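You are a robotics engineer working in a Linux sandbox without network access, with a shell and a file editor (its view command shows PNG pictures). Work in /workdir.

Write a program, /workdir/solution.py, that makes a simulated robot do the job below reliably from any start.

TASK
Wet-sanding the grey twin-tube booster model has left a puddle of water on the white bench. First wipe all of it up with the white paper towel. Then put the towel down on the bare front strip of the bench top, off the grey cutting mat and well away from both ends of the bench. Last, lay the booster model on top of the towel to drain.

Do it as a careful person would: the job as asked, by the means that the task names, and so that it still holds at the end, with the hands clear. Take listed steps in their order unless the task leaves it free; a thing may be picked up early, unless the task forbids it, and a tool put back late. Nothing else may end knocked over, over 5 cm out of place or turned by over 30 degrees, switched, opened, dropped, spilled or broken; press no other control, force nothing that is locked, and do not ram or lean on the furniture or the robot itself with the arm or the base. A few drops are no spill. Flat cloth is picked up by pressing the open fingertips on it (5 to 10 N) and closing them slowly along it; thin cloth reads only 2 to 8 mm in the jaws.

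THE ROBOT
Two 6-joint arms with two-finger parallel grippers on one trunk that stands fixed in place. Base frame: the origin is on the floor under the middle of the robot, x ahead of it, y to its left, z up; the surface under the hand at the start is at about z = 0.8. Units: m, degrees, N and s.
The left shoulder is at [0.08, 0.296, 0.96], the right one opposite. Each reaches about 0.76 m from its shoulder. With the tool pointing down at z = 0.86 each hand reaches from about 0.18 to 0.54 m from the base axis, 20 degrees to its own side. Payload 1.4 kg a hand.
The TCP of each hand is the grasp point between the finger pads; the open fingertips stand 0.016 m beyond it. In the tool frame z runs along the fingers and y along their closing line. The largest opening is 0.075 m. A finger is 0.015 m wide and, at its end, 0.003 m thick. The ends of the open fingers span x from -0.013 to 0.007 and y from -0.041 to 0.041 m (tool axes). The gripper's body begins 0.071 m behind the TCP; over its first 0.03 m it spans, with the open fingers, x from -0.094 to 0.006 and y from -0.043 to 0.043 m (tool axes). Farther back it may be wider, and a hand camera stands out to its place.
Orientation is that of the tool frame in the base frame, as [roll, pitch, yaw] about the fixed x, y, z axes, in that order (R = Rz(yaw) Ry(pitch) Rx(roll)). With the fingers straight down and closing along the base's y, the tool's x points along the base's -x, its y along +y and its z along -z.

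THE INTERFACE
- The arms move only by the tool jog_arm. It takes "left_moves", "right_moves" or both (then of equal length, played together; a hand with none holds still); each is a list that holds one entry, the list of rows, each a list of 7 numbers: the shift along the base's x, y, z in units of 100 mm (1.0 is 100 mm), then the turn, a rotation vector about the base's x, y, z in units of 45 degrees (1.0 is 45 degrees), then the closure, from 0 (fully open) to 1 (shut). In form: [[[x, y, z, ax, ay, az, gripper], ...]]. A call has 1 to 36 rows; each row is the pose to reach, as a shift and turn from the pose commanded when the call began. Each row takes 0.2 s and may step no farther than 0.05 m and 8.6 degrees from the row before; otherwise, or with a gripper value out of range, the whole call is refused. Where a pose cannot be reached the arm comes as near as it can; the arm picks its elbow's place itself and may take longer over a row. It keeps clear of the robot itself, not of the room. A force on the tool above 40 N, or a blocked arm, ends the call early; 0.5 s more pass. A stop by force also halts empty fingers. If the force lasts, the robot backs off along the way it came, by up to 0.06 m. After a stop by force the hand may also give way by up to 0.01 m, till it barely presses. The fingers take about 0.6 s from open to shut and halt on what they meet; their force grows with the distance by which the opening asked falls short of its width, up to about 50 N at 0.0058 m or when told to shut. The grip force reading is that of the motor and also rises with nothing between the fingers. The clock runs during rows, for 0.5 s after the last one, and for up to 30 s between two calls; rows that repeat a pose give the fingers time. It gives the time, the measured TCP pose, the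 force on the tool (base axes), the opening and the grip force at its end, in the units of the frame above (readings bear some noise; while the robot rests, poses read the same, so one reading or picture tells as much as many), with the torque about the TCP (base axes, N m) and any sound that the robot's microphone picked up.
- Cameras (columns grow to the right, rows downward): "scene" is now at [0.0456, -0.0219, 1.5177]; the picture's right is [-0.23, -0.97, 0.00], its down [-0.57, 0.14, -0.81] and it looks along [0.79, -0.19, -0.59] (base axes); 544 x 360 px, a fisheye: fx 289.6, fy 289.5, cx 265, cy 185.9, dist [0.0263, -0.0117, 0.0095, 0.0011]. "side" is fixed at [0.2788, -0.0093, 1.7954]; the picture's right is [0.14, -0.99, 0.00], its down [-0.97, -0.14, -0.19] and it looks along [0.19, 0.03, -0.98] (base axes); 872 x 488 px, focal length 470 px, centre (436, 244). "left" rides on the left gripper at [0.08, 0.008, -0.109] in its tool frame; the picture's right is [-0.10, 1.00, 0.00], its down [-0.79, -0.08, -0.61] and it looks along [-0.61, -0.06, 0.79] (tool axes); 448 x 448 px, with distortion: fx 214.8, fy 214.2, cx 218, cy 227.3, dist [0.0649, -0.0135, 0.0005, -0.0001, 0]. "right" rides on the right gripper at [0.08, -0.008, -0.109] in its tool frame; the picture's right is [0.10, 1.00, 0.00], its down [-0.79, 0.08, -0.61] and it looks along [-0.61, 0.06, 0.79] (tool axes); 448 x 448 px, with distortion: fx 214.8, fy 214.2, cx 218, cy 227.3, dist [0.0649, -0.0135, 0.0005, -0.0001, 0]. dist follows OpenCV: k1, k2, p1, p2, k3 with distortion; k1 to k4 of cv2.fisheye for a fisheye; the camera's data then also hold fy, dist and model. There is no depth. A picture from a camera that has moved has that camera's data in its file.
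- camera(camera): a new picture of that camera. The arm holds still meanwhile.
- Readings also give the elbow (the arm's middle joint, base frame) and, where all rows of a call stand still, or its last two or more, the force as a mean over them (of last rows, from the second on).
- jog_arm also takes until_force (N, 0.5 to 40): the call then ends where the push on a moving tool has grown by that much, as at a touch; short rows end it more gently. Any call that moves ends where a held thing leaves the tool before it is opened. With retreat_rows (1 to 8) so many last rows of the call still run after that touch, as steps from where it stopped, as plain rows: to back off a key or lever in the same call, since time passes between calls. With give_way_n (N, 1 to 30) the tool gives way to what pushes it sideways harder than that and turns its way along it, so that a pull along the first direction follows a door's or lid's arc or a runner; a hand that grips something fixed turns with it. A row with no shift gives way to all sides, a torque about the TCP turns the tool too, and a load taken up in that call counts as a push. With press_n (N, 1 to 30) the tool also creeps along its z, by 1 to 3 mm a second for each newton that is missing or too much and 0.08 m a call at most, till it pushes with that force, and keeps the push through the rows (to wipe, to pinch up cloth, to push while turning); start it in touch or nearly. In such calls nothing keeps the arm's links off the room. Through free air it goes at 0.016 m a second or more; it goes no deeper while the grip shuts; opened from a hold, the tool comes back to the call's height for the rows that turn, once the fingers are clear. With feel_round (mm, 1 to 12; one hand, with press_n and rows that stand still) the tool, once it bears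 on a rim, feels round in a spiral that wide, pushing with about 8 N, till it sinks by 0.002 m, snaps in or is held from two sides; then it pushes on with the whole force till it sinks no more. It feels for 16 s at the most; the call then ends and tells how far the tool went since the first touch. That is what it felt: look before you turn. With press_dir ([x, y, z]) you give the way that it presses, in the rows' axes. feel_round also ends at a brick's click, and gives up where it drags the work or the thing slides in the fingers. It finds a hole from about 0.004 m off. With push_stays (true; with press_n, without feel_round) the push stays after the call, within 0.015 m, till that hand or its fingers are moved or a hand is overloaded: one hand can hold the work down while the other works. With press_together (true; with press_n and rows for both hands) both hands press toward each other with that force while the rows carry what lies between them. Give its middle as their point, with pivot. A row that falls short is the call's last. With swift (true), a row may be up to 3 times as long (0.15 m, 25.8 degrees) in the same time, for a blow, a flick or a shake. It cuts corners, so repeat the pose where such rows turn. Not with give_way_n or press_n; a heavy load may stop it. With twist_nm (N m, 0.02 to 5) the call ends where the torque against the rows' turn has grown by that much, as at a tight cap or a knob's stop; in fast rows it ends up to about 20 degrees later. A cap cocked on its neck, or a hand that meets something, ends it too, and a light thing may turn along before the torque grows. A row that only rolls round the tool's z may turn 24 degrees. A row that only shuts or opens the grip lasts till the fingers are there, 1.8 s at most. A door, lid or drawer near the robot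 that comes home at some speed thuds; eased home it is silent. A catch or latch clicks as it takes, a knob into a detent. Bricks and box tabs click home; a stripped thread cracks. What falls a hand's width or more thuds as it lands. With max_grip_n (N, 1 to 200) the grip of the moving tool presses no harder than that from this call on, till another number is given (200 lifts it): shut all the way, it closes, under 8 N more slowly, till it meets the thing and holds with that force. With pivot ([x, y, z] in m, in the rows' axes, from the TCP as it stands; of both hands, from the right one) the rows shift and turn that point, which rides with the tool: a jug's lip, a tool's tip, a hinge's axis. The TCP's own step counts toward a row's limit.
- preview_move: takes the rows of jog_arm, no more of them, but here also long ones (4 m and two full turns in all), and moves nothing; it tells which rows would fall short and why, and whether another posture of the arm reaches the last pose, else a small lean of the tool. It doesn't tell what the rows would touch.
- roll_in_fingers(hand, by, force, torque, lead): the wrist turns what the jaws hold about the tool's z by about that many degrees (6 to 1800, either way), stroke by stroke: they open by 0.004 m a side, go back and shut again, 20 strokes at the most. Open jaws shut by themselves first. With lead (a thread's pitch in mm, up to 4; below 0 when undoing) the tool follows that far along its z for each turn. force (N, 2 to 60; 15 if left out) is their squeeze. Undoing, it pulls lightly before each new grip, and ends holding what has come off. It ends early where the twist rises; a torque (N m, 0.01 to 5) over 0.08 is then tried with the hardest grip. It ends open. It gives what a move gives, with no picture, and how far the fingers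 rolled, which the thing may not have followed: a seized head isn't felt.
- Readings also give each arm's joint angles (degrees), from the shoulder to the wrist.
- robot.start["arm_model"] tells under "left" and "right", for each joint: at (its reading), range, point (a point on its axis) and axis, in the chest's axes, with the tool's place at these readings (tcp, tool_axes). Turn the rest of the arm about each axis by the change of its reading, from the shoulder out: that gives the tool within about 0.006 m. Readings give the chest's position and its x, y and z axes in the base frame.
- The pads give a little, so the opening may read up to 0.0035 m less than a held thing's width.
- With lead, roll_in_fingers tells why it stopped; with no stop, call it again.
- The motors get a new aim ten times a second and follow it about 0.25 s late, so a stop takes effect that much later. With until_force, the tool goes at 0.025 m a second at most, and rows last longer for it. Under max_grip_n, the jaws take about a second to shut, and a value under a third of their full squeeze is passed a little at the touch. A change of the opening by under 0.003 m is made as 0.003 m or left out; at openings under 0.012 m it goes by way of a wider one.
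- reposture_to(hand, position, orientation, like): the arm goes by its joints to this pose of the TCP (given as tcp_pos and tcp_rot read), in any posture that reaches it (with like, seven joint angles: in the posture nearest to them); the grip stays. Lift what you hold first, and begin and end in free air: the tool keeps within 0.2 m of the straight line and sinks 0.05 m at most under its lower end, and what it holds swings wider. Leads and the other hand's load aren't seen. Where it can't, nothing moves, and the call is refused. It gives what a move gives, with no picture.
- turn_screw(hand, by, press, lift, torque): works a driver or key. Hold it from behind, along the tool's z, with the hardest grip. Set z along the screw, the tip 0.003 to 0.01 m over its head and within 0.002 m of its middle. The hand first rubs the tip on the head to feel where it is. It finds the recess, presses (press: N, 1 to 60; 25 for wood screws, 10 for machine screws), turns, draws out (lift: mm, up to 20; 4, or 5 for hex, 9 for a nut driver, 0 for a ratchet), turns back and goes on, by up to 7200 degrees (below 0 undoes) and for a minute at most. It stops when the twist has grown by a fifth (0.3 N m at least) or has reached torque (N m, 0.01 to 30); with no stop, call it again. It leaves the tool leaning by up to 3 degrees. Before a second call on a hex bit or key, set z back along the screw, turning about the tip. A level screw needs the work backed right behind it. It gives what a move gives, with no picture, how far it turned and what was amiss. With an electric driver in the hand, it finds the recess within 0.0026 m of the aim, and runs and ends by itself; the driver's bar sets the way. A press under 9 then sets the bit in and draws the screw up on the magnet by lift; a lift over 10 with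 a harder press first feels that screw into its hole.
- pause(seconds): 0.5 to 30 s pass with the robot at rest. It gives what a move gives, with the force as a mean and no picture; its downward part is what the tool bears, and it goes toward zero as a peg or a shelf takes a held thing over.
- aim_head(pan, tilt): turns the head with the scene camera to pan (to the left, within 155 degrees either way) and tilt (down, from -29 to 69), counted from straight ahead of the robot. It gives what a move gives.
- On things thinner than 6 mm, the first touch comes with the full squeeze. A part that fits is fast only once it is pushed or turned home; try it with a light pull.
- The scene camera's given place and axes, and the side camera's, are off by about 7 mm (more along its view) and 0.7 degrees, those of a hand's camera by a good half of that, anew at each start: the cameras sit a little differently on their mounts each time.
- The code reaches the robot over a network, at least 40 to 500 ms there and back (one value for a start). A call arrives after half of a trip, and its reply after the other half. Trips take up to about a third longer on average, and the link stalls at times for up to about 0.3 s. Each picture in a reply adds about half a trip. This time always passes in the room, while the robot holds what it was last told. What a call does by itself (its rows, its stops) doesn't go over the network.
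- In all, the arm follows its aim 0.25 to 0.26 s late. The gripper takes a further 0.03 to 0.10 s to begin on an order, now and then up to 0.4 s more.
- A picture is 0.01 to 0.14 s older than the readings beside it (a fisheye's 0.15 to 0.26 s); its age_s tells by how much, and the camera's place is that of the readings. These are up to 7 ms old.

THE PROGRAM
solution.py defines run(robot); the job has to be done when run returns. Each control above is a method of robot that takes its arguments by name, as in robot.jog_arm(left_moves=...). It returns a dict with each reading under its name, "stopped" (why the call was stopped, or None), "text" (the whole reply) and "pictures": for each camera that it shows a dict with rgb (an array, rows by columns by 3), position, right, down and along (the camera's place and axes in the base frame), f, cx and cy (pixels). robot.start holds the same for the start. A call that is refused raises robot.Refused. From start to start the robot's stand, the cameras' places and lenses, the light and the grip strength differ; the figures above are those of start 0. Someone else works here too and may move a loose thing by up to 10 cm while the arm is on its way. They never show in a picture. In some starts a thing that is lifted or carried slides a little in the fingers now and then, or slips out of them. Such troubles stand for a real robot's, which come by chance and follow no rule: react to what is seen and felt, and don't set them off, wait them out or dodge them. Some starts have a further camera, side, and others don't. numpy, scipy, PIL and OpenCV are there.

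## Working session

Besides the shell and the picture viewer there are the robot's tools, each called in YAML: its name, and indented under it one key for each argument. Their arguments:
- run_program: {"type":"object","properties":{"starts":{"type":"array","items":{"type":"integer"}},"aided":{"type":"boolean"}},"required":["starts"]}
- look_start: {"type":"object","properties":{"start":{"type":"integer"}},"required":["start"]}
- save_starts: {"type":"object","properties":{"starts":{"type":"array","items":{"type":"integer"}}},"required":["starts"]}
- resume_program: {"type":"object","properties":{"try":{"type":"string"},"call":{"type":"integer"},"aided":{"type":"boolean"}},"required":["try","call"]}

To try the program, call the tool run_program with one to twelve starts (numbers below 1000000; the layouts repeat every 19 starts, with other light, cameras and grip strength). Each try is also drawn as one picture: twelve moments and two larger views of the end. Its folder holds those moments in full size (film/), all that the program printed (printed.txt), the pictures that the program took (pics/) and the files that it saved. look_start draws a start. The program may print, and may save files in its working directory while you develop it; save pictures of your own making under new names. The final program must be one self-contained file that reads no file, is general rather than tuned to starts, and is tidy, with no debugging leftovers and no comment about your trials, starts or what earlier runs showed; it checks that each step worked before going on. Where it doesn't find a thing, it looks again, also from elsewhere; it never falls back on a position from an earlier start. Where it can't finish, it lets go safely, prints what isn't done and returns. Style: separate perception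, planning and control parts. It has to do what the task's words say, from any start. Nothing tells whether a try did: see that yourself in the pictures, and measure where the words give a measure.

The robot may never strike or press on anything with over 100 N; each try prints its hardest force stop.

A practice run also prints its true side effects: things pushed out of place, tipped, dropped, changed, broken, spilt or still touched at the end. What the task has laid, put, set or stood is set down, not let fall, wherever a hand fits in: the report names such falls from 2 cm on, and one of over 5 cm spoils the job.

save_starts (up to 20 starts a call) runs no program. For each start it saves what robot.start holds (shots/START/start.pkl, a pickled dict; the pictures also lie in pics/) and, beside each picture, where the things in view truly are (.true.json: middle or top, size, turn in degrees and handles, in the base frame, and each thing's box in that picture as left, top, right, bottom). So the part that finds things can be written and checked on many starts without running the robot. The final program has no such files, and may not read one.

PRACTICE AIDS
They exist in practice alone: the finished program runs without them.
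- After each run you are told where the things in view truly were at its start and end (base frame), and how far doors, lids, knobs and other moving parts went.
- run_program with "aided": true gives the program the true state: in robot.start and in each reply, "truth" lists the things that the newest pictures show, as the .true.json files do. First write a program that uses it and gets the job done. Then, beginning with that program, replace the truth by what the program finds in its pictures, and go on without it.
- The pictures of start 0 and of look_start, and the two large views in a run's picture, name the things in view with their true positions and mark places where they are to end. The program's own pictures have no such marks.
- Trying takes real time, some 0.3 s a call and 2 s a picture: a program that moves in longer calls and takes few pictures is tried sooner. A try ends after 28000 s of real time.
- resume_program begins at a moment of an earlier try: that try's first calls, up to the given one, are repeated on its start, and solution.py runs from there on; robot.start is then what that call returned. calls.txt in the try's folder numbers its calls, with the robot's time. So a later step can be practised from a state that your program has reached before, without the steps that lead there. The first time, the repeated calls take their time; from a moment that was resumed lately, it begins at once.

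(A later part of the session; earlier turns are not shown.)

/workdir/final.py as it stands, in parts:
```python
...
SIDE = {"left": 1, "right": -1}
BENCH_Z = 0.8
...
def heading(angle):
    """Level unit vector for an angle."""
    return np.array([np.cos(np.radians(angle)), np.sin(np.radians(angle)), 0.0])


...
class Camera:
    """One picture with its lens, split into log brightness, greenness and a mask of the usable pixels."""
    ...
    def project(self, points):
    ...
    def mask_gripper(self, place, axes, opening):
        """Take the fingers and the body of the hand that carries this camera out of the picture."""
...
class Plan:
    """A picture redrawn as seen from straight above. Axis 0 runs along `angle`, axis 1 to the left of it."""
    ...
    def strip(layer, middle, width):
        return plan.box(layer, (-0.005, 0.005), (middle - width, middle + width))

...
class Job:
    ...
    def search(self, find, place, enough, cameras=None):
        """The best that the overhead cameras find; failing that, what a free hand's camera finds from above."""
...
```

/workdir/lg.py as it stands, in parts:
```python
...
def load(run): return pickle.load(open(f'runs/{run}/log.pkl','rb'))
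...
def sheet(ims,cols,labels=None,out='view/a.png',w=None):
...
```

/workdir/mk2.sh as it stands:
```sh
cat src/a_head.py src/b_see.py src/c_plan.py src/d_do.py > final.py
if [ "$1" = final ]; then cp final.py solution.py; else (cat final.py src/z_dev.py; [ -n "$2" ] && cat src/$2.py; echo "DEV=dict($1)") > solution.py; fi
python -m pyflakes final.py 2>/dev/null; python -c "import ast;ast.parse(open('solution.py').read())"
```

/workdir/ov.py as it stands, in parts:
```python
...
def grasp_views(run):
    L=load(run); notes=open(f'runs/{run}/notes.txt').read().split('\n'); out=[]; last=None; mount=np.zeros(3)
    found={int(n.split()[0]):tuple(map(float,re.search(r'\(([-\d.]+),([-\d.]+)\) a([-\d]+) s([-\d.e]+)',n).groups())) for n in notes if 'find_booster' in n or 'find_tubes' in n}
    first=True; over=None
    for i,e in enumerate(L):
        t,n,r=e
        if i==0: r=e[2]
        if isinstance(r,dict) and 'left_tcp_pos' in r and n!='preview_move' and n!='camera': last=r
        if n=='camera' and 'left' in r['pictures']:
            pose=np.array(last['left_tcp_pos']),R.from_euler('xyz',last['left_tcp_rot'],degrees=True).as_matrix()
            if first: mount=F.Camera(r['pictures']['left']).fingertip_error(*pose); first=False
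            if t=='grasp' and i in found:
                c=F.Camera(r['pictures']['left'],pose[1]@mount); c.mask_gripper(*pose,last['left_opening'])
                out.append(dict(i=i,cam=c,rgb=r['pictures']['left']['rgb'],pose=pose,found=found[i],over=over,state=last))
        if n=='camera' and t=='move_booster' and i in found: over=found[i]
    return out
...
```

```bash
cd /workdir && cat src/d_do.py
```

```text
# ---------------------------------------------------------------- control

class Unfinished(Exception):
    """The job can't go on; the text says why."""


class Slipped(Exception):
    """A hand has lost the towel."""


class Arms:
    """Moves the hands through poses given in the base frame, and keeps the latest readings."""

    def __init__(self, robot):
        self.robot, self.state = robot, robot.start
        self.aim = {hand: self.pose(hand) for hand in HANDS}
        self.width = {hand: self.opening(hand) for hand in HANDS}

    def pose(self, hand):
        return (np.array(self.state[hand + "_tcp_pos"]),
                Rotation.from_euler("xyz", self.state[hand + "_tcp_rot"], degrees=True).as_matrix())

    def tip(self, hand):
        place, axes = self.pose(hand)
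        return place + axes @ FINGERTIP

    def opening(self, hand):
        return self.state[hand + "_opening"]

    def holds_paper(self, hand):
        return self.width[hand] == 0 and self.opening(hand) > 0.0002

    def rows(self, hand, path):
        start, start_axes = self.aim[hand]
        return [[[*((place - start) * 10).tolist(),
                  *(Rotation.from_matrix(axes @ start_axes.T).as_rotvec(degrees=True) / 45).tolist(),
                  float(np.clip(1 - width / MAX_OPENING, 0, 1))] for place, axes, width in path]]

    def can_reach(self, hand, *poses):
        path = [(*pose, self.width[hand]) for pose in poses]
        return "every row is in reach" in self.robot.preview_move(**{hand + "_moves": self.rows(hand, path)})["text"]

    def eased(self, hand, *poses):
        """The poses, turned about the vertical just enough to keep the wrist off its stop."""
        for ease in (0, 5, -5, 10, -10, 15, -15):
            turned = [(place, turn(UP, ease) @ axes) for place, axes in poses]
            if self.can_reach(hand, *turned):
                return turned
        return poses

    def play(self, paths, **options):
        """Run rows of (place, axes, opening). False if they were cut short."""
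        for first in range(0, max(map(len, paths.values()), default=0), 36):
            parts = {hand: path[first:first + 36] for hand, path in paths.items()}
            self.state = self.robot.jog_arm(**{hand + "_moves": self.rows(hand, part) for hand, part in parts.items()},
                                            **options)
            cut_short = self.state["stopped"] or "out of reach" in self.state["text"]
            for hand, part in parts.items():
                self.aim[hand], self.width[hand] = self.pose(hand) if cut_short else part[-1][:2], part[-1][2]
            if cut_short:
                return False
        return True

    def move(self, ways, speed, opening=None, **options):
        """Take each hand through its list of poses in straight lines, all hands in step."""
        paths = {hand: [] for hand in ways}
        here = {hand: self.aim[hand] for hand in ways}
        for goals in zip(*ways.values()):
            legs = {hand: (place - here[hand][0], Rotation.from_matrix(axes @ here[hand][1].T).as_rotvec())
                    for hand, (place, axes) in zip(ways, goals)}
            count = int(np.ceil(max(max(np.linalg.norm(shift) / (0.2 * speed), np.degrees(np.linalg.norm(spin)) / 7, 1)
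                                    for shift, spin in legs.values())))
            for hand, (shift, spin) in legs.items():
                (place, axes), width = here[hand], self.width[hand] if opening is None else opening
                paths[hand] += [(place + shift * part, Rotation.from_rotvec(spin * part).as_matrix() @ axes, width)
                                for part in np.arange(1, count + 1) / count]
                here[hand] = paths[hand][-1][:2]
        return self.play(paths, **options)

    def close_in(self, hand, poses, speed, opening=None):
        """A short last move, aimed off by as much as the soft arm now stands beside its aim."""
        lag = np.clip(self.pose(hand)[0] - self.aim[hand][0], -0.012, 0.012)
        return self.move({hand: [(place - lag, axes) for place, axes in poses]}, speed, opening)

    def fingers(self, hands, openings, **options):
        for _ in range(2):
            if self.play({hand: [(*self.aim[hand], width) for width in openings] for hand in hands}, **options):
                break

    def relax(self, hand, way):
        """Take the aim back to where the hand has come to rest along `way`, so that it no longer pushes."""
        place, axes = self.aim[hand]
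        self.move({hand: [(place - way * max((place - self.pose(hand)[0]) @ way, 0), axes)]}, 0.05)

    def wait(self, seconds):
        self.state = self.robot.pause(seconds=seconds)

    def park(self, *hands):
        """Straight up and out of the cameras' way."""
        hands = [hand for hand in hands if not np.allclose(self.aim[hand][0], PARK[hand][0])]
        rise = {hand: [(at_height(self.aim[hand][0], max(self.aim[hand][0][2], BENCH_Z + 0.09)), self.aim[hand][1])]
                for hand in hands}
        if any(self.pose(hand)[0][2] < BENCH_Z + 0.07 for hand in hands):
            self.move(rise, 0.12)
        for _ in range(2):
            if self.move({hand: [PARK[hand]] for hand in hands}, 0.22):
                break

    def level_fingers(self, hand, press):
        """Roll a pressing hand until the torque says that both fingertips bear the load."""
        place, axes = self.aim[hand]
        hinge = np.cross(axes[:, 1], UP)
        roll, step, before = 0.0, 1.0, 0.0
        for _ in range(10):
            share = np.dot(self.state[hand + "_torque"], hinge) / (press["press_n"] * self.width[hand] / 2)
            step /= 2 if share * before < 0 else 1
            if abs(share) < 0.45 or step < 0.2:
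                break
            roll, before = roll + step * np.sign(share), share
            self.play({hand: [(place, turn(hinge, roll) @ axes, self.width[hand])] * 2}, **press)

    def pinch_up(self, hand, place, axes):
        """Press the open fingertips on the paper, close them along it and lift a little."""
        self.close_in(hand, [(place + 0.014 * UP, axes)], 0.08, PINCH_OPENING)
        forward = heading(bearing(-axes[:, 0]))
        # A straight push makes the soft arm creep outward, so it slants back a little.
        press = {"press_n": 9, "press_dir": (-UP - 0.25 * forward).tolist()}
        self.fingers([hand], [PINCH_OPENING] * 12, **press)
        self.level_fingers(hand, press)
        self.fingers([hand], np.linspace(PINCH_OPENING, 0, 9)[1:], **press)
        self.move({hand: [(self.aim[hand][0] + 0.06 * UP, axes)]}, 0.08)
        self.aim[hand] = self.pose(hand)[0] + 0.005 * UP, axes
        return self.holds_paper(hand)


class Sheet:
    """The towel between both hands, which keep it as taut as it lay when they took it."""

    def __init__(self, arms):
        self.arms = arms
        self.taut = self.length() - 0.002
        self.span = self.taut - 0.004

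    def length(self):
        return np.linalg.norm(level(self.arms.tip("left") - self.arms.tip("right")))

    def move(self, points, speed):
        self.arms.move(stretch_poses(points, self.span), speed)
        self.span = min(self.span + 0.7 * (self.taut - self.length()), self.taut + 0.02)
        if not all(map(self.arms.holds_paper, HANDS)):
            raise Slipped

    def raise_towards(self, y):
        middle = (self.arms.tip("left") + self.arms.tip("right")) / 2
        self.move([(middle[0], middle[1] + np.clip(y - middle[1], -0.06, 0.06), HANG + 0.04)], 0.08)

    def draw(self, wipe, soak):
        self.move(wipe.lay(), 0.05)
        self.move(wipe.draw(), 0.018)
        self.arms.wait(soak)

    def wipe(self, wipe, soak):
        self.move(wipe.hang(), 0.12)
        self.draw(wipe, soak)
        self.move(wipe.peel(), 0.05)


class Job:
    """The three steps, each checked by sight or feel and tried again where it didn't work."""

    def __init__(self, robot):
        self.robot = robot
        self.arms = Arms(robot)
        self.sight = Sight(robot, self.arms)
        self.survey = self.strip = self.water = self.towel = None
        self.flat = True            # the towel still has its shape, with corners to be seen
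        self.misses = 0
        self.to_do = ["wiping up the water", "putting the towel down on the front strip", "laying the booster on the towel"]

    def do(self):
        self.get_ready()
        self.dry_the_bench()
        del self.to_do[0]
        if well_placed(self.towel, self.strip):
            del self.to_do[0]
        self.move_booster()
        del self.to_do[-1]

    def get_ready(self):
        self.arms.park(*HANDS)
        self.arms.fingers(HANDS, [0] * 3)
        for hand in HANDS:
            self.sight.align_hand(hand)
        for tilt in (52, 44, 62):
            self.arms.state = self.robot.aim_head(pan=0, tilt=tilt)
            self.strip = first_strip(self.sight.overhead())
            if self.strip:
                self.survey = self.sight.pictures
                return
        raise Unfinished("the bench's front edge and the mat were not seen")

    def search(self, find, place, enough, cameras=None):
        """The best that the overhead cameras find; failing that, what a free hand's camera finds from above."""
        found = strongest(map(find, cameras or self.sight.overhead()), enough)
        for hand in sorted(HANDS, key=lambda hand: -SIDE[hand] * place[1]):
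            if not found and not self.arms.holds_paper(hand):
                self.arms.move({hand: [lookout_pose(hand, place)]}, 0.2, 0.0)
                found = strongest([find(self.sight.from_hand(hand))], enough)
                self.arms.park(hand)
        return found

    def strip_middle(self, y=0.0):
        return np.array([(self.strip.front + self.strip.back) / 2, y, BENCH_Z])

    # ---- the towel

    def dry_the_bench(self):
        for _ in range(14):
            holders = [hand for hand in HANDS if self.arms.holds_paper(hand)]
            if self.towel and self.misses >= 3:
                self.flat = False
            if not holders:
                self.take_first_corner()
            elif len(holders) == 1:
                self.take_second_corner(*holders)
            elif self.wipe() and self.put_towel_down():
                return
            else:
                self.flat = False
            self.arms.park(*[hand for hand in HANDS if not self.arms.holds_paper(hand)])
        raise Unfinished("the towel could not be kept in both hands until the bench was dry")

    def find_towel(self):
        """Flat as it lay at first or, once it has been handled, as a band of any shape on the strip."""
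        middle = np.array([self.strip.back, 0.0, BENCH_Z])
        for y in (-0.12, 0.2) if self.flat else ():
            found = self.search(lambda camera: find_flat_towel(camera, self.strip, middle, 0.38),
                                middle + [0.05, y, 0], CLEAR_TOWEL)
            if found:
                return found
        for y in (0.1, -0.2) if self.towel else ():
            found = self.search(lambda camera: find_laid_towel(camera, self.strip, y), self.strip_middle(y), 0.004)
            if found:
                self.flat = False
                return found._replace(size=(found.size[0], BAND_WIDTH))
        raise Unfinished("the towel was not found")

    def take_first_corner(self):
        """Pinch the towel with the right hand and tow it onto the strip."""
        corner = self.pinch("right", corner_for("right", self.find_towel()))
        if corner and self.flat:
            poses, angle = tow_path(self.arms.pose("right")[0], corner.angle, self.strip)
            if not self.arms.move({"right": poses}, 0.09) and self.arms.holds_paper("right"):
                here = self.arms.pose("right")[0]
                passed = np.argmin([np.linalg.norm(place - here) for place, _ in poses[:-1]] + [np.inf])
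                self.arms.move({"right": poses[passed + 1:] or poses}, 0.09)
            self.towel = towel_from("right", self.arms.tip("right"), angle)

    def take_second_corner(self, holder):
        """Pinch the far end with the free hand. A towel that has lost its shape is first laid out as a band."""
        hand = HANDS[1 - HANDS.index(holder)]
        if not self.water:
            self.find_puddle()
        if self.flat:
            guess = corner_for(hand, self.towel)
            seen = strongest(find_corner(camera, guess, SIDE[hand], 0.07) for camera in self.sight.overhead())
            self.pinch(hand, (seen or guess)._replace(score=0.0))
            return
        for pose in band_path(holder, self.strip):
            self.arms.move({holder: [pose]}, 0.08)
        if self.arms.holds_paper(holder):
            self.pinch(hand, corner_for(hand, band_from(holder, self.arms.tip(holder), self.misses)))

    def find_puddle(self):
        """In the pictures without arms and their shadows, now that the cameras are aligned with the hands."""
        cameras = self.sight.cameras(self.survey)
        self.strip = first_strip(cameras) or self.strip
        for y in (0.1, 0.35, -0.3):
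            self.water = self.search(
                lambda camera: find_water(camera, self.strip, y, lambda points: self.towel.covers(points, 0.04)),
                self.strip_middle(y), 8e-4, cameras)
            if self.water:
                return
        raise Unfinished("the puddle was not found")

    def pinch(self, hand, corner):
        """Home in on a corner with the hand's camera and pinch it up. Returns the corner if the paper is held."""
        self.misses += 1
        for lean in (20, 28, 36):
            place, axes = pinch_pose(hand, corner, lean)
            if self.arms.can_reach(hand, (place + 0.09 * UP, axes), farther(hand, place, axes)):
                break
        for height, radius, speed in ((0.095, 0.055, 0.2), (0.045, 0.025, 0.1)):
            place, axes = pinch_pose(hand, corner, lean)
            self.arms.move({hand: [(place + height * UP, axes)]}, speed, 0.0)
            if self.flat:
                seen = find_corner(self.sight.from_hand(hand), corner, SIDE[hand], radius)
                if not seen and self.misses < 3:        # it may have been moved
                    return None
                corner = seen or corner
        if corner.score:
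            self.sight.align_overhead(corner, SIDE[hand])
        if not self.arms.pinch_up(hand, *pinch_pose(hand, corner, lean)):
            return None
        self.misses = 0
        return corner

    def wipe(self):
        """Draw the towel over the water until no drops are seen, then once more. False if a hand lost it."""
        sheet, last = Sheet(self.arms), wipe_inward(self.water, self.strip, -0.06, 0.105)
        try:
            sheet.raise_towards(self.water.place[1])
            sheet.wipe(wipe_outward(self.water, self.strip), soak=4)
            for lane in (-0.02, -0.045, 0.0, -0.06, -0.075, -0.03):
                sheet.wipe(wipe_inward(self.water, self.strip, lane, 0.07), soak=2)
                sheet.move(last.hang(), 0.1)
                if not all(find_drops(self.sight.from_hand(hand), self.water.place) for hand in HANDS):
                    break
            sheet.draw(last, soak=3)
        except Slipped:
            return False
        return True

    def put_towel_down(self):
        """Let go where the last stroke ended, and look. True if no water is left."""
        felt = towel_between([self.arms.tip(hand) for hand in HANDS], self.flat)
        self.arms.fingers(HANDS, [0.01, 0.02, 0.03, 0.03])
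        self.arms.park(*HANDS)
        cameras = self.sight.overhead()
        shapes = [find_laid_towel(camera, self.strip, felt.place[1]) for camera in cameras]
        self.towel = strongest(shape for shape in shapes if shape and shape.is_like(felt, 0.045)) or felt

        def hidden(points):
            return (points[..., 0] < self.towel.place[0]) | self.towel.covers(points, 0.025) | ~self.water.covers(points, 0.09)
        if not strongest((find_water(camera, self.strip, felt.place[1], hidden) for camera in cameras), 2e-4):
            return True
        self.arms.move({"left": [lookout_pose("left", self.water.place)]}, 0.2, 0.0)
        rest = strongest([find_water(self.sight.from_hand("left"), self.strip, felt.place[1], hidden)], 2e-4)
        self.arms.park("left")
        self.water = rest or self.water
        return not rest

    # ---- the booster

    def move_booster(self):
        laid = False
        for tries_left in range(6, -1, -1):
            place, cameras = np.array([self.strip.back, self.towel.place[1], BENCH_Z]), self.sight.overhead()
            booster = self.search(lambda camera: find_booster(camera, place, 0.33), place, CLEAR_BOOSTER, cameras)
            if not booster:
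                raise Unfinished("the booster was not found")
            self.towel = strongest(find_moved_towel(camera, self.strip, self.towel, booster)
                                   for camera in cameras) or self.towel
            if laid and lies_on(booster, self.towel):
                return
            if tries_left:
                grip, target, by = self.choose_carry(booster)
                booster = self.grasp(booster, grip)
                laid = bool(booster) and self.set_down(*grip.carried(booster, target, by))
                self.release()
        raise Unfinished("the booster did not end up on the towel")

    def holds_tube(self):
        return self.arms.width["left"] == 0 and abs(self.arms.opening("left") - 2 * TUBE_RADIUS) < 0.006

    def see_tubes(self, booster, radius):
        return strongest([find_tubes(self.sight.from_hand("left"), booster, radius)], CLEAR_BOOSTER)

    def choose_carry(self, booster):
        """The first carry that the arm can do from end to end."""
        for grip, target, by in carries(booster, self.towel, self.strip):
            (start, start_axes), (end, end_axes) = grip.pose(booster), grip.carried(booster, target, by)
            if self.arms.can_reach("left", grip.pose(booster, FAR_LOOK), farther("left", start, start_axes),
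                                   (start + CARRY, start_axes), (end + CARRY, end_axes), (end, end_axes)):
                return grip, target, by
        raise Unfinished("the booster lies out of reach")

    def grasp(self, booster, grip):
        """Home in with the left hand's camera and grip a tube. Returns where the booster was, if it is held."""
        def approach(booster, *distances):
            return self.arms.eased("left", *[grip.pose(booster, distance) for distance in distances])
        self.arms.move({"left": approach(booster, FAR_LOOK)}, 0.2, TUBE_OPENING)
        far = self.see_tubes(booster, 0.045)
        if not far:
            return None
        self.arms.move({"left": approach(far, NEAR_LOOK)}, 0.08)
        near = self.see_tubes(far, 0.035)
        if not near:
            return None
        booster = at_arrival(far, near)
        for _ in range(3):
            self.arms.close_in("left", approach(booster, 0.9 * NEAR_LOOK, -0.008), 0.03)
            near = self.see_tubes(booster, 0.035)
            if not near:
                return None
            booster = booster._replace(place=near.place)
            place, axes = grip.pose(booster)
            _, sideways, short = (place - self.arms.pose("left")[0]) @ axes
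            if DEV: self.robot.note('miss', round(sideways, 4), round(short, 4))
            if abs(sideways) < 0.007 and short < 0.025:         # else a fingertip stands on a tube
                self.arms.relax("left", axes[:, 2])
                self.arms.fingers(["left"], [0] * 7, max_grip_n=15)
                return booster if self.holds_tube() else None
            self.arms.move({"left": approach(booster, 1.6 * NEAR_LOOK, NEAR_LOOK)}, 0.06)
        return None

    def carry(self, place, axes):
        """Take the held booster low over the bench and lower it until it rests. False if it didn't get there."""
        start, start_axes = self.arms.aim["left"]
        self.arms.move({"left": [(at_height(start, place[2]) + 1.2 * CARRY, start_axes)]}, 0.06)
        above, below = self.arms.eased("left", (place + CARRY, axes), (place - 0.016 * UP, axes))
        if not (self.holds_tube() and self.arms.move({"left": [above]}, 0.1)):
            return False
        lowered = self.arms.close_in("left", [below], 0.025) or self.arms.pose("left")[0][2] < place[2]
        return lowered and self.holds_tube()

    def set_down(self, place, axes):
        """Carry the booster to a pose, or else back to where it was. False if it went back or slipped out."""
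        start = self.arms.aim["left"]
        laid = self.carry(place, axes)
        if not laid and self.holds_tube():
            self.carry(*start)
        self.arms.relax("left", -UP)
        return laid

    def release(self):
        """Open just clear of the tube, draw the fingers out along their length and park."""
        self.arms.fingers(["left"], [0.036, 0.042, 0.042, 0.042])
        place, axes = self.arms.aim["left"]
        self.arms.move({"left": [(place - 0.07 * axes[:, 2], axes)]}, 0.06)
        self.arms.park("left")

    def let_go(self):
        """Lower whatever is still held onto the bench, open the hands and take them away."""
        for hand in HANDS:
            if self.arms.holds_paper(hand):
                place, axes = self.arms.aim[hand]
                self.arms.move({hand: [(at_height(place, TOW_Z), axes)]}, 0.05)
                self.arms.fingers([hand], [0.044] * 4)
        self.arms.park(*HANDS)


def run(robot):
    job = Job(robot)
    try:
        job.do()
    except (Unfinished, robot.Refused) as trouble:
        print("Stopped:", trouble)
        try:
            job.let_go()
        except robot.Refused as refusal:
            print("The hands could not be cleared:", refusal)
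    print("Not done: " + "; ".join(job.to_do) if job.to_do else "Done.")
```

```bash
cd /workdir && cat src/z_dev.py lg.py ed.py; ls runs | tail -30; cat runs/049_start150/notes.txt | head -80
```

```text
import pickle as _pk, time as _tm
np.set_printoptions(precision=3, suppress=True, linewidth=200)
class _Log:
    def __init__(s, r):
        s._r = r; s.start = r.start; s.Refused = r.Refused
        if DEV.get('noside'): s.start = dict(r.start); s.start['pictures'] = {k: v for k, v in r.start['pictures'].items() if k != 'side'}
        s.log = [('start', {}, r.start)]; s.tag = ''; s.notes = []; s.clock = 0
    def __getattr__(s, n):
        f = getattr(s._r, n)
        def g(**k):
            r = f(**k); s.log.append((s.tag, n, r)); s.clock = r.get('clock', s.clock) if isinstance(r, dict) else s.clock
            if n == 'jog_arm' and (r['stopped'] or 'out of reach' in r['text']): s.note('CUT', r['stopped'], [x for x in r['text'].split('\n') if 'out of reach' in x])
            return r
        return g
    def note(s, *a): s.notes.append(' '.join(map(str, (len(s.log) - 1, s.clock, s.tag, *a))))
def _fmt(x):
    if isinstance(x, Found): return '(%.3f,%.3f) a%.0f s%.3g %s' % (*x.place[:2], x.angle, x.score, np.round(x.size, 3))
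    if isinstance(x, Strip): return str(np.round(x, 3))
    if isinstance(x, tuple): return '...'
    return str(x)
_run = run
def run(robot):
    r = _Log(robot); t0 = _tm.time(); G = globals()
    def spy(name):
        f = G[name]
        def g(c, *a, **k):
            x = f(c, *a, **k); r.note(name, {544: 'scene', 872: 'side'}.get(c.bright.shape[1], 'hand'), _fmt(x)); return x
        G[name] = g
    for n in 'find_flat_towel find_corner find_booster find_tubes find_strip find_water find_laid_towel find_drops find_moved_towel'.split(): spy(n)
    counts = {}
    def trace(C, name):
        f = getattr(C, name)
        def g(self, *a, **k):
            old = r.tag; r.tag = name; counts[name] = counts.get(name, 0) + 1
            if 'pre_' + name in G: G['pre_' + name](self, r, counts[name], *a)
            x = f(self, *a, **k)
            r.note('->', a[0] if a and isinstance(a[0], str) else '', _fmt(x))
            if 'post_' + name in G: G['post_' + name](self, r, counts[name], *a)
            r.tag = old; return x
        setattr(C, name, g)
    for n in 'get_ready take_first_corner take_second_corner pinch find_puddle wipe put_towel_down move_booster grasp set_down release'.split(): trace(Job, n)
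    trace(Arms, 'pinch_up'); trace(Arms, 'level_fingers')
    try: _run(r)
    finally:
        _pk.dump(r.log, open('log.pkl', 'wb')); open('notes.txt', 'w').write('\n'.join(r.notes) + '\n')
        print({k: v for k, v in counts.items() if v != {'pinch': 2, 'pinch_up': 2, 'level_fingers': 2}.get(k, 1)}, 'cuts', sum('CUT' in n for n in r.notes), 'real', round(_tm.time() - t0))
def post_get_ready(j, r, n): r.note('mounts', {h: (v * 1000).round() for h, v in j.sight.mounts.items()})
def post_put_towel_down(j, r, n):
    r.note('shifts', {h: (v * 1000).round() for h, v in j.sight.shifts.items()}, 'towel', _fmt(j.towel))
    if DEV.get('inspect'):
        r.tag = 'inspect'; j.arms.move({'left': [(np.array([0.39, j.water.place[1], 0.95]), tool_axes(-20, 10))]}, 0.2); r.camera(camera='left'); j.arms.park('left')
import pickle,numpy as np
from PIL import Image, ImageDraw
def load(run): return pickle.load(open(f'runs/{run}/log.pkl','rb'))
def pics(run,tag=None,cam=None):
    out=[]
    last=None
    for t,n,r in load(run):
        if isinstance(r,dict) and 'left_tcp_pos' in r: last=r
        if n=='camera' and (tag is None or t==tag or (tag.endswith('*') and t.startswith(tag[:-1]))):
            for c,p in r['pictures'].items():
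                if cam is None or c==cam: out.append((t,c,p,last))
    return out
def sheet(ims,cols,labels=None,out='view/a.png',w=None):
    ims=[Image.fromarray(np.ascontiguousarray(i)).convert('RGB') for i in ims]
    if w: ims=[i.resize((w,i.height*w//i.width),Image.BICUBIC) for i in ims]
    W=max(i.width for i in ims); H=max(i.height for i in ims)
    S=Image.new('RGB',(W*cols,H*((len(ims)+cols-1)//cols)))
    for k,i in enumerate(ims):
        if labels: ImageDraw.Draw(i).text((3,3),str(labels[k]),fill=(255,0,0))
        S.paste(i,(W*(k%cols),H*(k//cols)))
    S.save(out)
def truth(r,n):
    for t in r.get('truth',[]):
        if t['name']==n: return t
def sub(path,a,b):
    s=open(path).read(); assert s.count(a)==1,(path,a[:60],s.count(a)); open(path,'w').write(s.replace(a,b))
def between(path,a,b,new):
    s=open(path).read(); i=s.index(a); j=s.index(b,i); open(path,'w').write(s[:i]+new+s[j:])
A,B,C,D,Z='src/a_head.py','src/b_see.py','src/c_plan.py','src/d_do.py','src/z_dev.py'
045_start100
045_start101
045_start102
045_start103
045_start105
045_start107
046_start107
047_start107
048_start200
048_start201
048_start202
048_start203
048_start204
048_start205
048_start206
048_start207
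048_start208
048_start209
048_start210
048_start211
049_start106
049_start110
049_start117
049_start126
049_start130
049_start135
049_start140
049_start143
049_start150
049_start151
6 6.9 get_ready find_strip scene [ 0.211  0.523 -0.834  0.846]
6 6.9 get_ready ->  None
6 6.9 get_ready mounts {'left': array([ 1., -2.,  1.]), 'right': array([1., 7., 0.])}
7 6.9 take_first_corner find_flat_towel scene (0.643,-0.102) a-1 s0.526 [0.28  0.155]
10 12.3 pinch find_corner hand (0.544,0.021) a16 s0.749 []
11 14.1 pinch CUT None ["right hand out of reach, approached as far as the arm can: row 1 (row 1: the arm can't take that pose from this posture; short by 0.006 m and 1.0 degrees)"]
12 14.1 pinch find_corner hand (0.553,0.028) a15 s0.795 []
12 14.1 pinch find_corner scene (0.541,0.056) a28 s0.731 []
13 16.4 pinch_up CUT None ["right hand out of reach, approached as far as the arm can: row 1 (row 1: the arm can't take that pose from this posture; short by 0.008 m and 1.0 degrees)"]
14 19.6 level_fingers -> right None
16 24.0 pinch_up -> right False
16 24.0 pinch -> right None
16 24.0 take_first_corner ->  None
18 27.3 take_first_corner find_flat_towel scene (0.655,-0.130) a-1 s0.529 [0.28  0.155]
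21 32.1 pinch find_corner hand None
21 32.1 pinch -> right None
21 32.1 take_first_corner ->  None
23 35.9 take_first_corner find_flat_towel scene (0.655,-0.130) a-1 s0.534 [0.28  0.155]
26 40.8 pinch find_corner hand (0.561,-0.006) a-24 s0.726 []
27 42.7 pinch CUT None ["right hand out of reach, approached as far as the arm can: row 1 (row 1: the arm can't take that pose from this posture; short by 0.009 m and 3.0 degrees)"]
28 42.7 pinch find_corner hand (0.578,0.002) a-26 s0.733 []
28 42.7 pinch find_corner scene (0.613,-0.001) a-49 s0.745 []
29 45.0 pinch_up CUT None ["right hand out of reach, approached as far as the arm can: row 1 (row 1: the arm can't take that pose from this posture; short by 0.007 m and 2.0 degrees)"]
30 48.3 level_fingers -> right None
32 52.9 pinch_up CUT None ["right hand out of reach, approached as far as the arm can: row 4 (row 4: the arm can't take that pose from this posture; short by 0.006 m and 2.0 degrees)"]
32 52.9 pinch_up -> right False
32 52.9 pinch -> right None
32 52.9 take_first_corner ->  None
34 56.0 take_first_corner find_flat_towel scene (0.607,-0.098) a0 s0.53 [0.28  0.155]
37 60.6 pinch find_corner hand (0.466,-0.045) a5 s0.994 []
39 62.6 pinch find_corner hand (0.466,-0.044) a8 s0.887 []
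39 62.6 pinch find_corner scene (0.465,-0.042) a3 s0 []
42 69.0 level_fingers -> right None
44 73.4 pinch_up -> right False
44 73.4 pinch -> right None
44 73.4 take_first_corner ->  None
47 77.9 take_first_corner find_flat_towel scene (0.591,-0.100) a-1 s0.733 [0.28  0.155]
50 82.6 pinch find_corner hand (0.458,-0.028) a5 s0.966 []
52 84.7 pinch find_corner hand (0.460,-0.026) a4 s0.947 []
52 84.7 pinch find_corner scene (0.465,-0.042) a16 s0 []
58 95.3 level_fingers -> right None
60 101.7 pinch_up -> right True
60 101.7 pinch -> right (0.460,-0.026) a4 s0.947 []
61 108.6 take_first_corner ->  None
61 108.6 find_puddle find_strip scene [ 0.178  0.49  -0.831  0.852]
61 108.6 find_puddle find_water scene (0.346,0.132) a0 s0.00265 [0.056 0.072]
61 108.6 find_puddle ->  None
62 108.6 take_second_corner find_corner scene (0.304,-0.070) a-88 s0.893 []
65 113.7 pinch find_corner hand (0.328,-0.057) a-92 s0.996 []
67 115.8 pinch find_corner hand (0.330,-0.056) a-91 s1 []
67 115.8 pinch find_corner scene (0.339,-0.072) a-88 s0.893 []
71 123.9 level_fingers -> left None
73 134.9 pinch_up -> left True
73 134.9 pinch -> left (0.330,-0.056) a-91 s1 []
73 134.9 take_second_corner -> right None
86 182.3 wipe find_drops hand 0.000278
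87 182.3 wipe find_drops hand 0.00023099999999999998
94 204.5 wipe find_drops hand 0.0
97 220.9 wipe ->  True
101 232.7 put_towel_down find_laid_towel scene (0.279,0.039) a92 s0.00881 [0.184 0.051]
101 232.7 put_towel_down find_water scene None
101 232.7 put_towel_down ->  True
101 232.7 put_towel_down shifts {'scene': array([-9., 17.,  0.])} towel (0.298,0.071) a90 s0 [0.288 0.095]
105 239.0 move_booster find_booster scene (0.626,0.120) a56 s0.933 [0.222 0.074]
105 239.0 move_booster find_moved_towel scene None
109 245.3 grasp find_tubes hand (0.615,0.126) a54 s1.02 []
112 248.1 grasp find_tubes hand (0.616,0.123) a54 s1.02 []
115 252.3 grasp find_tubes hand (0.619,0.118) a54 s1 []
115 252.3 grasp miss 0.0024 -0.0011
117 257.8 grasp ->  (0.619,0.118) a54 s1.02 []
122 268.8 set_down ->  True
125 276.5 release ->  None
126 276.5 move_booster find_booster scene (0.293,0.050) a-90 s0.971 [0.222 0.074]
126 276.5 move_booster find_moved_towel scene None
126 276.5 move_booster ->  None
```

```bash
cd /workdir && for f in runs/04[0-9]_*/notes.txt runs/03[0-9]_*/notes.txt; do grep -H "find_corner hand" $f | sed 's/runs\///;s/\/notes.txt:/ /' ; done | awk '{s=$8; sub("s","",s); print s, $0}' | sort -n | awk '$1<0.9' | cut -c1-120 | head -70; echo; cat runs/04[89]_*/notes.txt | grep -c "find_corner hand"; cat runs/04[89]_*/notes.txt | grep "find_flat_towel" | awk '{print $5,$6,$7,$8}' | sort | head -70
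```

```text
95
hand (0.628,-0.035) a6 s0.63
scene (0.591,-0.100) a-1 s0.733
scene (0.604,-0.099) a4 s0.616
scene (0.605,-0.111) a3 s0.786
scene (0.606,-0.157) a3 s0.83
scene (0.607,-0.042) a4 s0.79
scene (0.607,-0.098) a0 s0.53
scene (0.609,-0.167) a4 s0.626
scene (0.610,-0.072) a3 s0.396
scene (0.613,-0.161) a4 s0.624
scene (0.614,-0.108) a4 s0.786
scene (0.614,-0.117) a4 s0.782
scene (0.618,-0.096) a4 s0.75
scene (0.618,-0.104) a-1 s0.558
scene (0.618,-0.111) a3 s0.748
scene (0.619,-0.160) a4 s0.754
scene (0.622,-0.090) a4 s0.747
scene (0.623,-0.056) a3 s0.725
scene (0.623,-0.144) a4 s0.656
scene (0.630,-0.062) a3 s0.738
scene (0.631,-0.100) a-1 s0.514
scene (0.633,-0.152) a4 s0.627
scene (0.635,-0.106) a3 s0.724
scene (0.643,-0.102) a-1 s0.526
scene (0.655,-0.130) a-1 s0.529
scene (0.655,-0.130) a-1 s0.534
scene (0.717,-0.094) a-90 s0.448
side (0.599,-0.160) a4 s0.912
side (0.601,-0.062) a3 s0.915
side (0.608,-0.058) a3 s0.929
side (0.609,-0.155) a3 s0.897
side (0.613,-0.106) a3 s0.91
side (0.614,-0.158) a3 s0.912
side (0.615,-0.107) a4 s0.923
side (0.616,-0.106) a3 s0.918
side (0.619,-0.107) a3 s0.922
side (0.619,-0.166) a3 s0.908
side (0.620,-0.107) a4 s0.92
side (0.620,-0.108) a4 s0.897
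```

```bash
cd /workdir && grep -H "find_corner hand" runs/04[0-9]_*/notes.txt runs/03[0-9]_*/notes.txt 2>/dev/null | python -c "
import sys,re
L=[]
for l in sys.stdin:
    m=re.search(r' s([0-9.]+)',l)
    L.append((float(m.group(1)) if m else -1,l.strip().replace('runs/','').replace('/notes.txt','')))
L.sort()
print(len(L))
for s,l in L:
    if s<0.88: print(l)
"; grep -H "find_flat_towel" runs/049*/notes.txt | sed 's/runs\///;s/\/notes.txt:/ /'
```

```text
297
044_start100:48 105.9 pinch find_corner hand None
044_start100:54 115.7 pinch find_corner hand None
044_start101:121 183.6 pinch find_corner hand None
044_start101:123 185.1 pinch find_corner hand None
044_start101:140 209.1 pinch find_corner hand None
044_start101:142 210.6 pinch find_corner hand None
044_start101:158 233.0 pinch find_corner hand None
044_start101:160 234.5 pinch find_corner hand None
044_start101:177 256.8 pinch find_corner hand None
044_start101:179 258.4 pinch find_corner hand None
044_start101:201 285.9 pinch find_corner hand None
044_start101:203 287.4 pinch find_corner hand None
044_start101:221 309.6 pinch find_corner hand None
044_start101:50 89.0 pinch find_corner hand None
044_start101:57 98.0 pinch find_corner hand None
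044_start101:65 107.3 pinch find_corner hand None
044_start101:79 130.5 pinch find_corner hand None
044_start101:81 132.0 pinch find_corner hand None
044_start101:97 153.7 pinch find_corner hand None
044_start101:99 155.2 pinch find_corner hand None
045_start102:134 175.0 pinch find_corner hand None
045_start102:136 176.7 pinch find_corner hand None
045_start102:30 46.1 pinch find_corner hand None
045_start102:36 54.3 pinch find_corner hand None
049_start150:21 32.1 pinch find_corner hand None
039_start42:24 32.9 pinch find_corner hand (0.305,-0.084) a-82 s0 []
043_start144:22 32.6 pinch find_corner hand (0.295,-0.077) a-81 s0 []
043_start144:24 33.9 pinch find_corner hand (0.295,-0.077) a-81 s0 []
044_start104:12 11.2 pinch find_corner hand (0.467,0.074) a2 s0.376 []
044_start100:94 182.8 pinch find_corner hand (0.356,0.061) a-67 s0.402 []
044_start100:146 270.9 pinch find_corner hand (0.356,0.060) a-67 s0.438 []
044_start101:67 109.0 pinch find_corner hand (0.355,0.165) a128 s0.459 []
044_start101:219 308.1 pinch find_corner hand (0.364,0.215) a80 s0.517 []
044_start100:116 218.7 pinch find_corner hand (0.354,0.063) a-64 s0.527 []
044_start100:203 365.4 pinch find_corner hand (0.366,0.048) a-36 s0.534 []
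044_start100:183 332.9 pinch find_corner hand (0.347,0.039) a-44 s0.537 []
044_start100:62 127.3 pinch find_corner hand (0.353,0.064) a-61 s0.544 []
044_start100:165 302.6 pinch find_corner hand (0.351,0.061) a-60 s0.548 []
044_start100:216 388.7 pinch find_corner hand (0.351,0.060) a-59 s0.553 []
044_start100:230 413.0 pinch find_corner hand (0.352,0.060) a-60 s0.553 []
044_start100:131 244.6 pinch find_corner hand (0.352,0.059) a-58 s0.556 []
044_start104:14 12.9 pinch find_corner hand (0.494,0.073) a7 s0.558 []
044_start100:77 153.4 pinch find_corner hand (0.353,0.060) a-58 s0.559 []
044_start100:60 124.9 pinch find_corner hand (0.352,0.060) a-58 s0.571 []
044_start100:167 305.1 pinch find_corner hand (0.365,0.050) a-37 s0.581 []
044_start100:201 363.0 pinch find_corner hand (0.352,0.060) a-59 s0.585 []
044_start100:79 155.8 pinch find_corner hand (0.366,0.048) a-35 s0.585 []
044_start100:218 391.3 pinch find_corner hand (0.362,0.047) a-40 s0.589 []
044_start100:133 246.9 pinch find_corner hand (0.365,0.046) a-35 s0.591 []
044_start100:148 273.8 pinch find_corner hand (0.351,0.057) a-60 s0.599 []
044_start100:232 415.4 pinch find_corner hand (0.366,0.051) a-37 s0.601 []
044_start100:185 335.7 pinch find_corner hand (0.348,0.034) a-42 s0.609 []
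045_start102:42 62.4 pinch find_corner hand (0.194,-0.193) a14 s0.623 []
044_start100:96 185.6 pinch find_corner hand (0.352,0.059) a-62 s0.625 []
044_start100:118 221.2 pinch find_corner hand (0.349,0.055) a-56 s0.638 []
048_start206:12 10.2 pinch find_corner hand (0.471,-0.040) a4 s0.638 []
043_start106:25 44.5 pinch find_corner hand (0.471,-0.039) a6 s0.649 []
045_start102:54 78.5 pinch find_corner hand (0.185,-0.195) a11 s0.65 []
045_start102:66 93.6 pinch find_corner hand (0.184,-0.191) a10 s0.655 []
045_start102:78 110.2 pinch find_corner hand (0.184,-0.192) a10 s0.661 []
048_start210:26 35.5 pinch find_corner hand (0.284,-0.130) a-70 s0.708 []
049_start150:26 40.8 pinch find_corner hand (0.561,-0.006) a-24 s0.726 []
045_start102:80 112.1 pinch find_corner hand (0.189,-0.194) a11 s0.729 []
049_start117:12 15.4 pinch find_corner hand (0.469,0.003) a4 s0.733 []
049_start150:28 42.7 pinch find_corner hand (0.578,0.002) a-26 s0.733 []
045_start102:68 95.5 pinch find_corner hand (0.185,-0.190) a19 s0.736 []
049_start150:10 12.3 pinch find_corner hand (0.544,0.021) a16 s0.749 []
045_start102:180 242.2 pinch find_corner hand (0.185,-0.152) a35 s0.771 []
045_start102:148 196.5 pinch find_corner hand (0.191,-0.199) a16 s0.776 []
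048_start210:28 37.1 pinch find_corner hand (0.294,-0.120) a-80 s0.78 []
045_start102:44 64.3 pinch find_corner hand (0.184,-0.196) a11 s0.781 []
045_start102:56 80.3 pinch find_corner hand (0.186,-0.195) a12 s0.782 []
045_start102:182 244.3 pinch find_corner hand (0.179,-0.156) a44 s0.793 []
049_start150:12 14.1 pinch find_corner hand (0.553,0.028) a15 s0.795 []
049_start110:24 37.5 pinch find_corner hand (0.317,-0.072) a-87 s0.796 []
048_start208:26 42.7 pinch find_corner hand (0.319,-0.057) a-88 s0.798 []
045_start107:26 34.7 pinch find_corner hand (0.299,-0.009) a-84 s0.804 []
049_start126:28 43.1 pinch find_corner hand (0.270,-0.026) a-86 s0.811 []
039_start41:13 10.4 pinch find_corner hand (0.462,0.002) a7 s0.816 []
048_start208:14 16.8 pinch find_corner hand (0.468,-0.039) a4 s0.817 []
041_start45:26 33.6 pinch find_corner hand (0.319,-0.096) a-87 s0.834 []
049_start106:10 13.7 pinch find_corner hand (0.472,-0.036) a3 s0.835 []
048_start202:26 39.1 pinch find_corner hand (0.307,0.000) a-88 s0.838 []
049_start151:12 13.8 pinch find_corner hand (0.466,-0.037) a3 s0.844 []
043_start106:37 72.6 pinch find_corner hand (0.318,-0.068) a-91 s0.846 []
048_start205:27 49.4 pinch find_corner hand (0.334,-0.068) a-89 s0.847 []
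048_start206:14 11.6 pinch find_corner hand (0.472,-0.040) a4 s0.852 []
037_start36:34 41.7 pinch find_corner hand (0.292,-0.082) a-87 s0.855 []
045_start102:146 194.1 pinch find_corner hand (0.190,-0.197) a13 s0.857 []
039_start35:13 15.2 pinch find_corner hand (0.464,-0.042) a6 s0.864 []
048_start207:30 50.2 pinch find_corner hand (0.306,-0.067) a-87 s0.867 []
048_start204:27 38.1 pinch find_corner hand (0.309,-0.076) a-86 s0.868 []
045_start102:120 157.4 pinch find_corner hand (0.211,-0.184) a16 s0.869 []
041_start35:13 15.0 pinch find_corner hand (0.463,-0.041) a5 s0.871 []
048_start204:14 13.5 pinch find_corner hand (0.463,-0.045) a6 s0.874 []
049_start106:24 53.5 pinch find_corner hand (0.311,-0.064) a-90 s0.876 []
049_start117:25 42.7 pinch find_corner hand (0.292,-0.049) a-82 s0.878 []
049_start106 7 7.8 take_first_corner find_flat_towel scene (0.631,-0.100) a-1 s0.514 [0.28  0.155]
049_start110 7 6.1 take_first_corner find_flat_towel scene (0.609,-0.167) a4 s0.626 [0.28  0.155]
049_start117 7 7.5 take_first_corner find_flat_towel scene (0.630,-0.062) a3 s0.738 [0.28  0.155]
049_start126 7 5.9 take_first_corner find_flat_towel scene (0.610,-0.072) a3 s0.396 [0.28  0.155]
049_start126 9 9.6 take_first_corner find_flat_towel hand (0.628,-0.035) a6 s0.63 [0.28  0.155]
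049_start130 7 5.8 take_first_corner find_flat_towel scene (0.605,-0.111) a3 s0.786 [0.28  0.155]
049_start135 7 6.0 take_first_corner find_flat_towel scene (0.618,-0.104) a-1 s0.558 [0.28  0.155]
049_start140 7 5.9 take_first_corner find_flat_towel scene (0.613,-0.161) a4 s0.624 [0.28  0.155]
049_start143 7 5.3 take_first_corner find_flat_towel scene (0.633,-0.152) a4 s0.627 [0.28  0.155]
049_start150 7 6.9 take_first_corner find_flat_towel scene (0.643,-0.102) a-1 s0.526 [0.28  0.155]
049_start150 18 27.3 take_first_corner find_flat_towel scene (0.655,-0.130) a-1 s0.529 [0.28  0.155]
049_start150 23 35.9 take_first_corner find_flat_towel scene (0.655,-0.130) a-1 s0.534 [0.28  0.155]
049_start150 34 56.0 take_first_corner find_flat_towel scene (0.607,-0.098) a0 s0.53 [0.28  0.155]
049_start150 47 77.9 take_first_corner find_flat_towel scene (0.591,-0.100) a-1 s0.733 [0.28  0.155]
049_start151 7 6.7 take_first_corner find_flat_towel scene (0.622,-0.090) a4 s0.747 [0.28  0.155]
```

```bash
cd /workdir && sed -i "/if DEV: self.robot.note('miss'/d" src/d_do.py && sh mk2.sh final && cat > ev12.py <<'E'
import re,glob,sys,pickle,numpy as np
from final import *
import lg
D=[]
for run in sorted(glob.glob('runs/04[389]_*')+glob.glob('runs/041_*')):
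    run=run[5:]
    try: log=lg.load(run); notes=open(f'runs/{run}/notes.txt').read().split('\n')
    except Exception: continue
    mounts=None
    for n in notes:
        if ' mounts ' in n: mounts=eval(n.split(' mounts ')[1].replace('array','np.array'))
        m=re.match(r'(\d+) \S+ pinch find_corner hand \((\S+),(\S+)\) a(\S+) s(\S+)',n)
        if not m: continue
        i=int(m.group(1)); pic=log[i][2]['pictures']; hand=list(pic)[0]
        st=next(r for t,nn,r in log[i::-1] if isinstance(r,dict) and 'left_tcp_pos' in r)
        place=np.array(st[hand+'_tcp_pos']); axes=Rotation.from_euler('xyz',st[hand+'_tcp_rot'],degrees=True).as_matrix()
        D.append(dict(run=run,i=i,hand=hand,pic=pic[hand],place=place,axes=axes,opening=st[hand+'_opening'],mount=mounts[hand]/1000 if mounts else np.zeros(3),
            found=(float(m.group(2)),float(m.group(3)),float(m.group(4)),float(m.group(5)))))
pickle.dump(D,open('corners.pkl','wb')); print(len(D))
R=[]
for d in D:
    c=Camera(d['pic'],d['axes']@d['mount']); c.mask_gripper(d['place'],d['axes'],d['opening'])
    x,y,a,s=d['found']; side=SIDE[d['hand']]
    p=Plan(c,np.array([x,y,BENCH_Z]),0.12,0.001,a)
    seen=p.usable>.99
    white=np.percentile(p.bright[seen],85)
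    ins=seen&(p.along>0.008)&(p.along<0.06)&(side*p.across>0.008)&(side*p.across<0.06)
    v=p.bright[ins]
    R.append((d['run'],d['i'],d['hand'],s,round(ins.mean()/ (0.052**2/0.241**2),2),round(white-np.percentile(v,5),2),round(white-np.percentile(v,15),2),round(white-np.median(v),2),round(float((v<white-.4).mean()),2),round(float((v<white-.6).mean()),2)))
for r in sorted(R,key=lambda r:-r[6])[:25]: print(*r)
E
python ev12.py
```

```text
134
049_start150 12 right 0.795 0.96 0.85 0.78 0.49 0.54 0.44
049_start150 10 right 0.749 0.96 0.82 0.76 0.49 0.54 0.43
049_start117 10 right 0.933 0.96 0.1 0.09 0.06 0.0 0.0
049_start150 65 left 0.996 0.96 0.09 0.08 0.07 0.0 0.0
041_start45 11 right 0.988 0.96 0.08 0.07 0.04 0.0 0.0
043_start20 10 right 0.97 0.96 0.08 0.07 0.04 0.0 0.0
049_start150 50 right 0.966 0.96 0.1 0.07 0.03 0.0 0.0
049_start151 10 right 0.999 0.96 0.08 0.07 0.05 0.0 0.0
041_start35 11 right 0.977 0.96 0.07 0.06 0.04 0.0 0.0
043_start106 35 left 0.993 0.96 0.07 0.06 0.05 0.0 0.0
048_start200 12 right 0.998 0.96 0.07 0.06 0.04 0.0 0.0
048_start201 12 right 0.967 0.96 0.07 0.06 0.04 0.0 0.0
048_start203 12 right 0.954 0.96 0.07 0.06 0.04 0.0 0.0
048_start204 12 right 0.994 0.96 0.07 0.06 0.04 0.0 0.0
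048_start205 12 right 1.0 0.96 0.07 0.06 0.04 0.0 0.0
048_start207 12 right 0.99 0.96 0.07 0.06 0.04 0.0 0.0
048_start208 12 right 0.997 0.96 0.07 0.06 0.04 0.0 0.0
048_start210 12 right 0.944 0.96 0.07 0.06 0.03 0.0 0.0
049_start106 22 left 0.951 0.96 0.07 0.06 0.05 0.0 0.0
049_start140 10 right 0.991 0.96 0.07 0.06 0.04 0.0 0.0
049_start150 26 right 0.726 0.96 0.31 0.06 0.01 0.05 0.04
049_start150 52 right 0.947 0.96 0.09 0.06 0.02 0.0 0.0
049_start150 67 left 1.0 0.96 0.07 0.06 0.05 0.0 0.0
041_start46 11 right 0.96 0.96 0.06 0.05 0.03 0.0 0.0
043_start144 10 right 0.991 0.96 0.06 0.05 0.03 0.0 0.0
```

```bash
cd /workdir && cat > ev13.py <<'E'
import pickle,numpy as np,sys
from final import *
import lg
D=pickle.load(open('corners.pkl','rb'))
ims=[];lab=[]
for d in D:
    if (d['run'],d['i']) in [('049_start150',10),('049_start150',26),('049_start150',28),('048_start206',12),('049_start117',12),('048_start210',26)]:
        c=Camera(d['pic'],d['axes']@d['mount']); im=np.array(d['pic']['rgb']).copy()
        x,y,a,s=d['found']; side=SIDE[d['hand']]; P=np.array([x,y,BENCH_Z])
        pts=c.project(np.array([P+0.08*heading(a),P,P+side*0.07*heading(a+90)])).astype(np.int32)
        cv2.polylines(im,[pts],False,(255,0,0),1); ims.append(im); lab.append(f"{d['run']} {d['i']} {s}")
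lg.sheet(ims,3,lab)
E
python ev13.py
```

```text
(no output)
```

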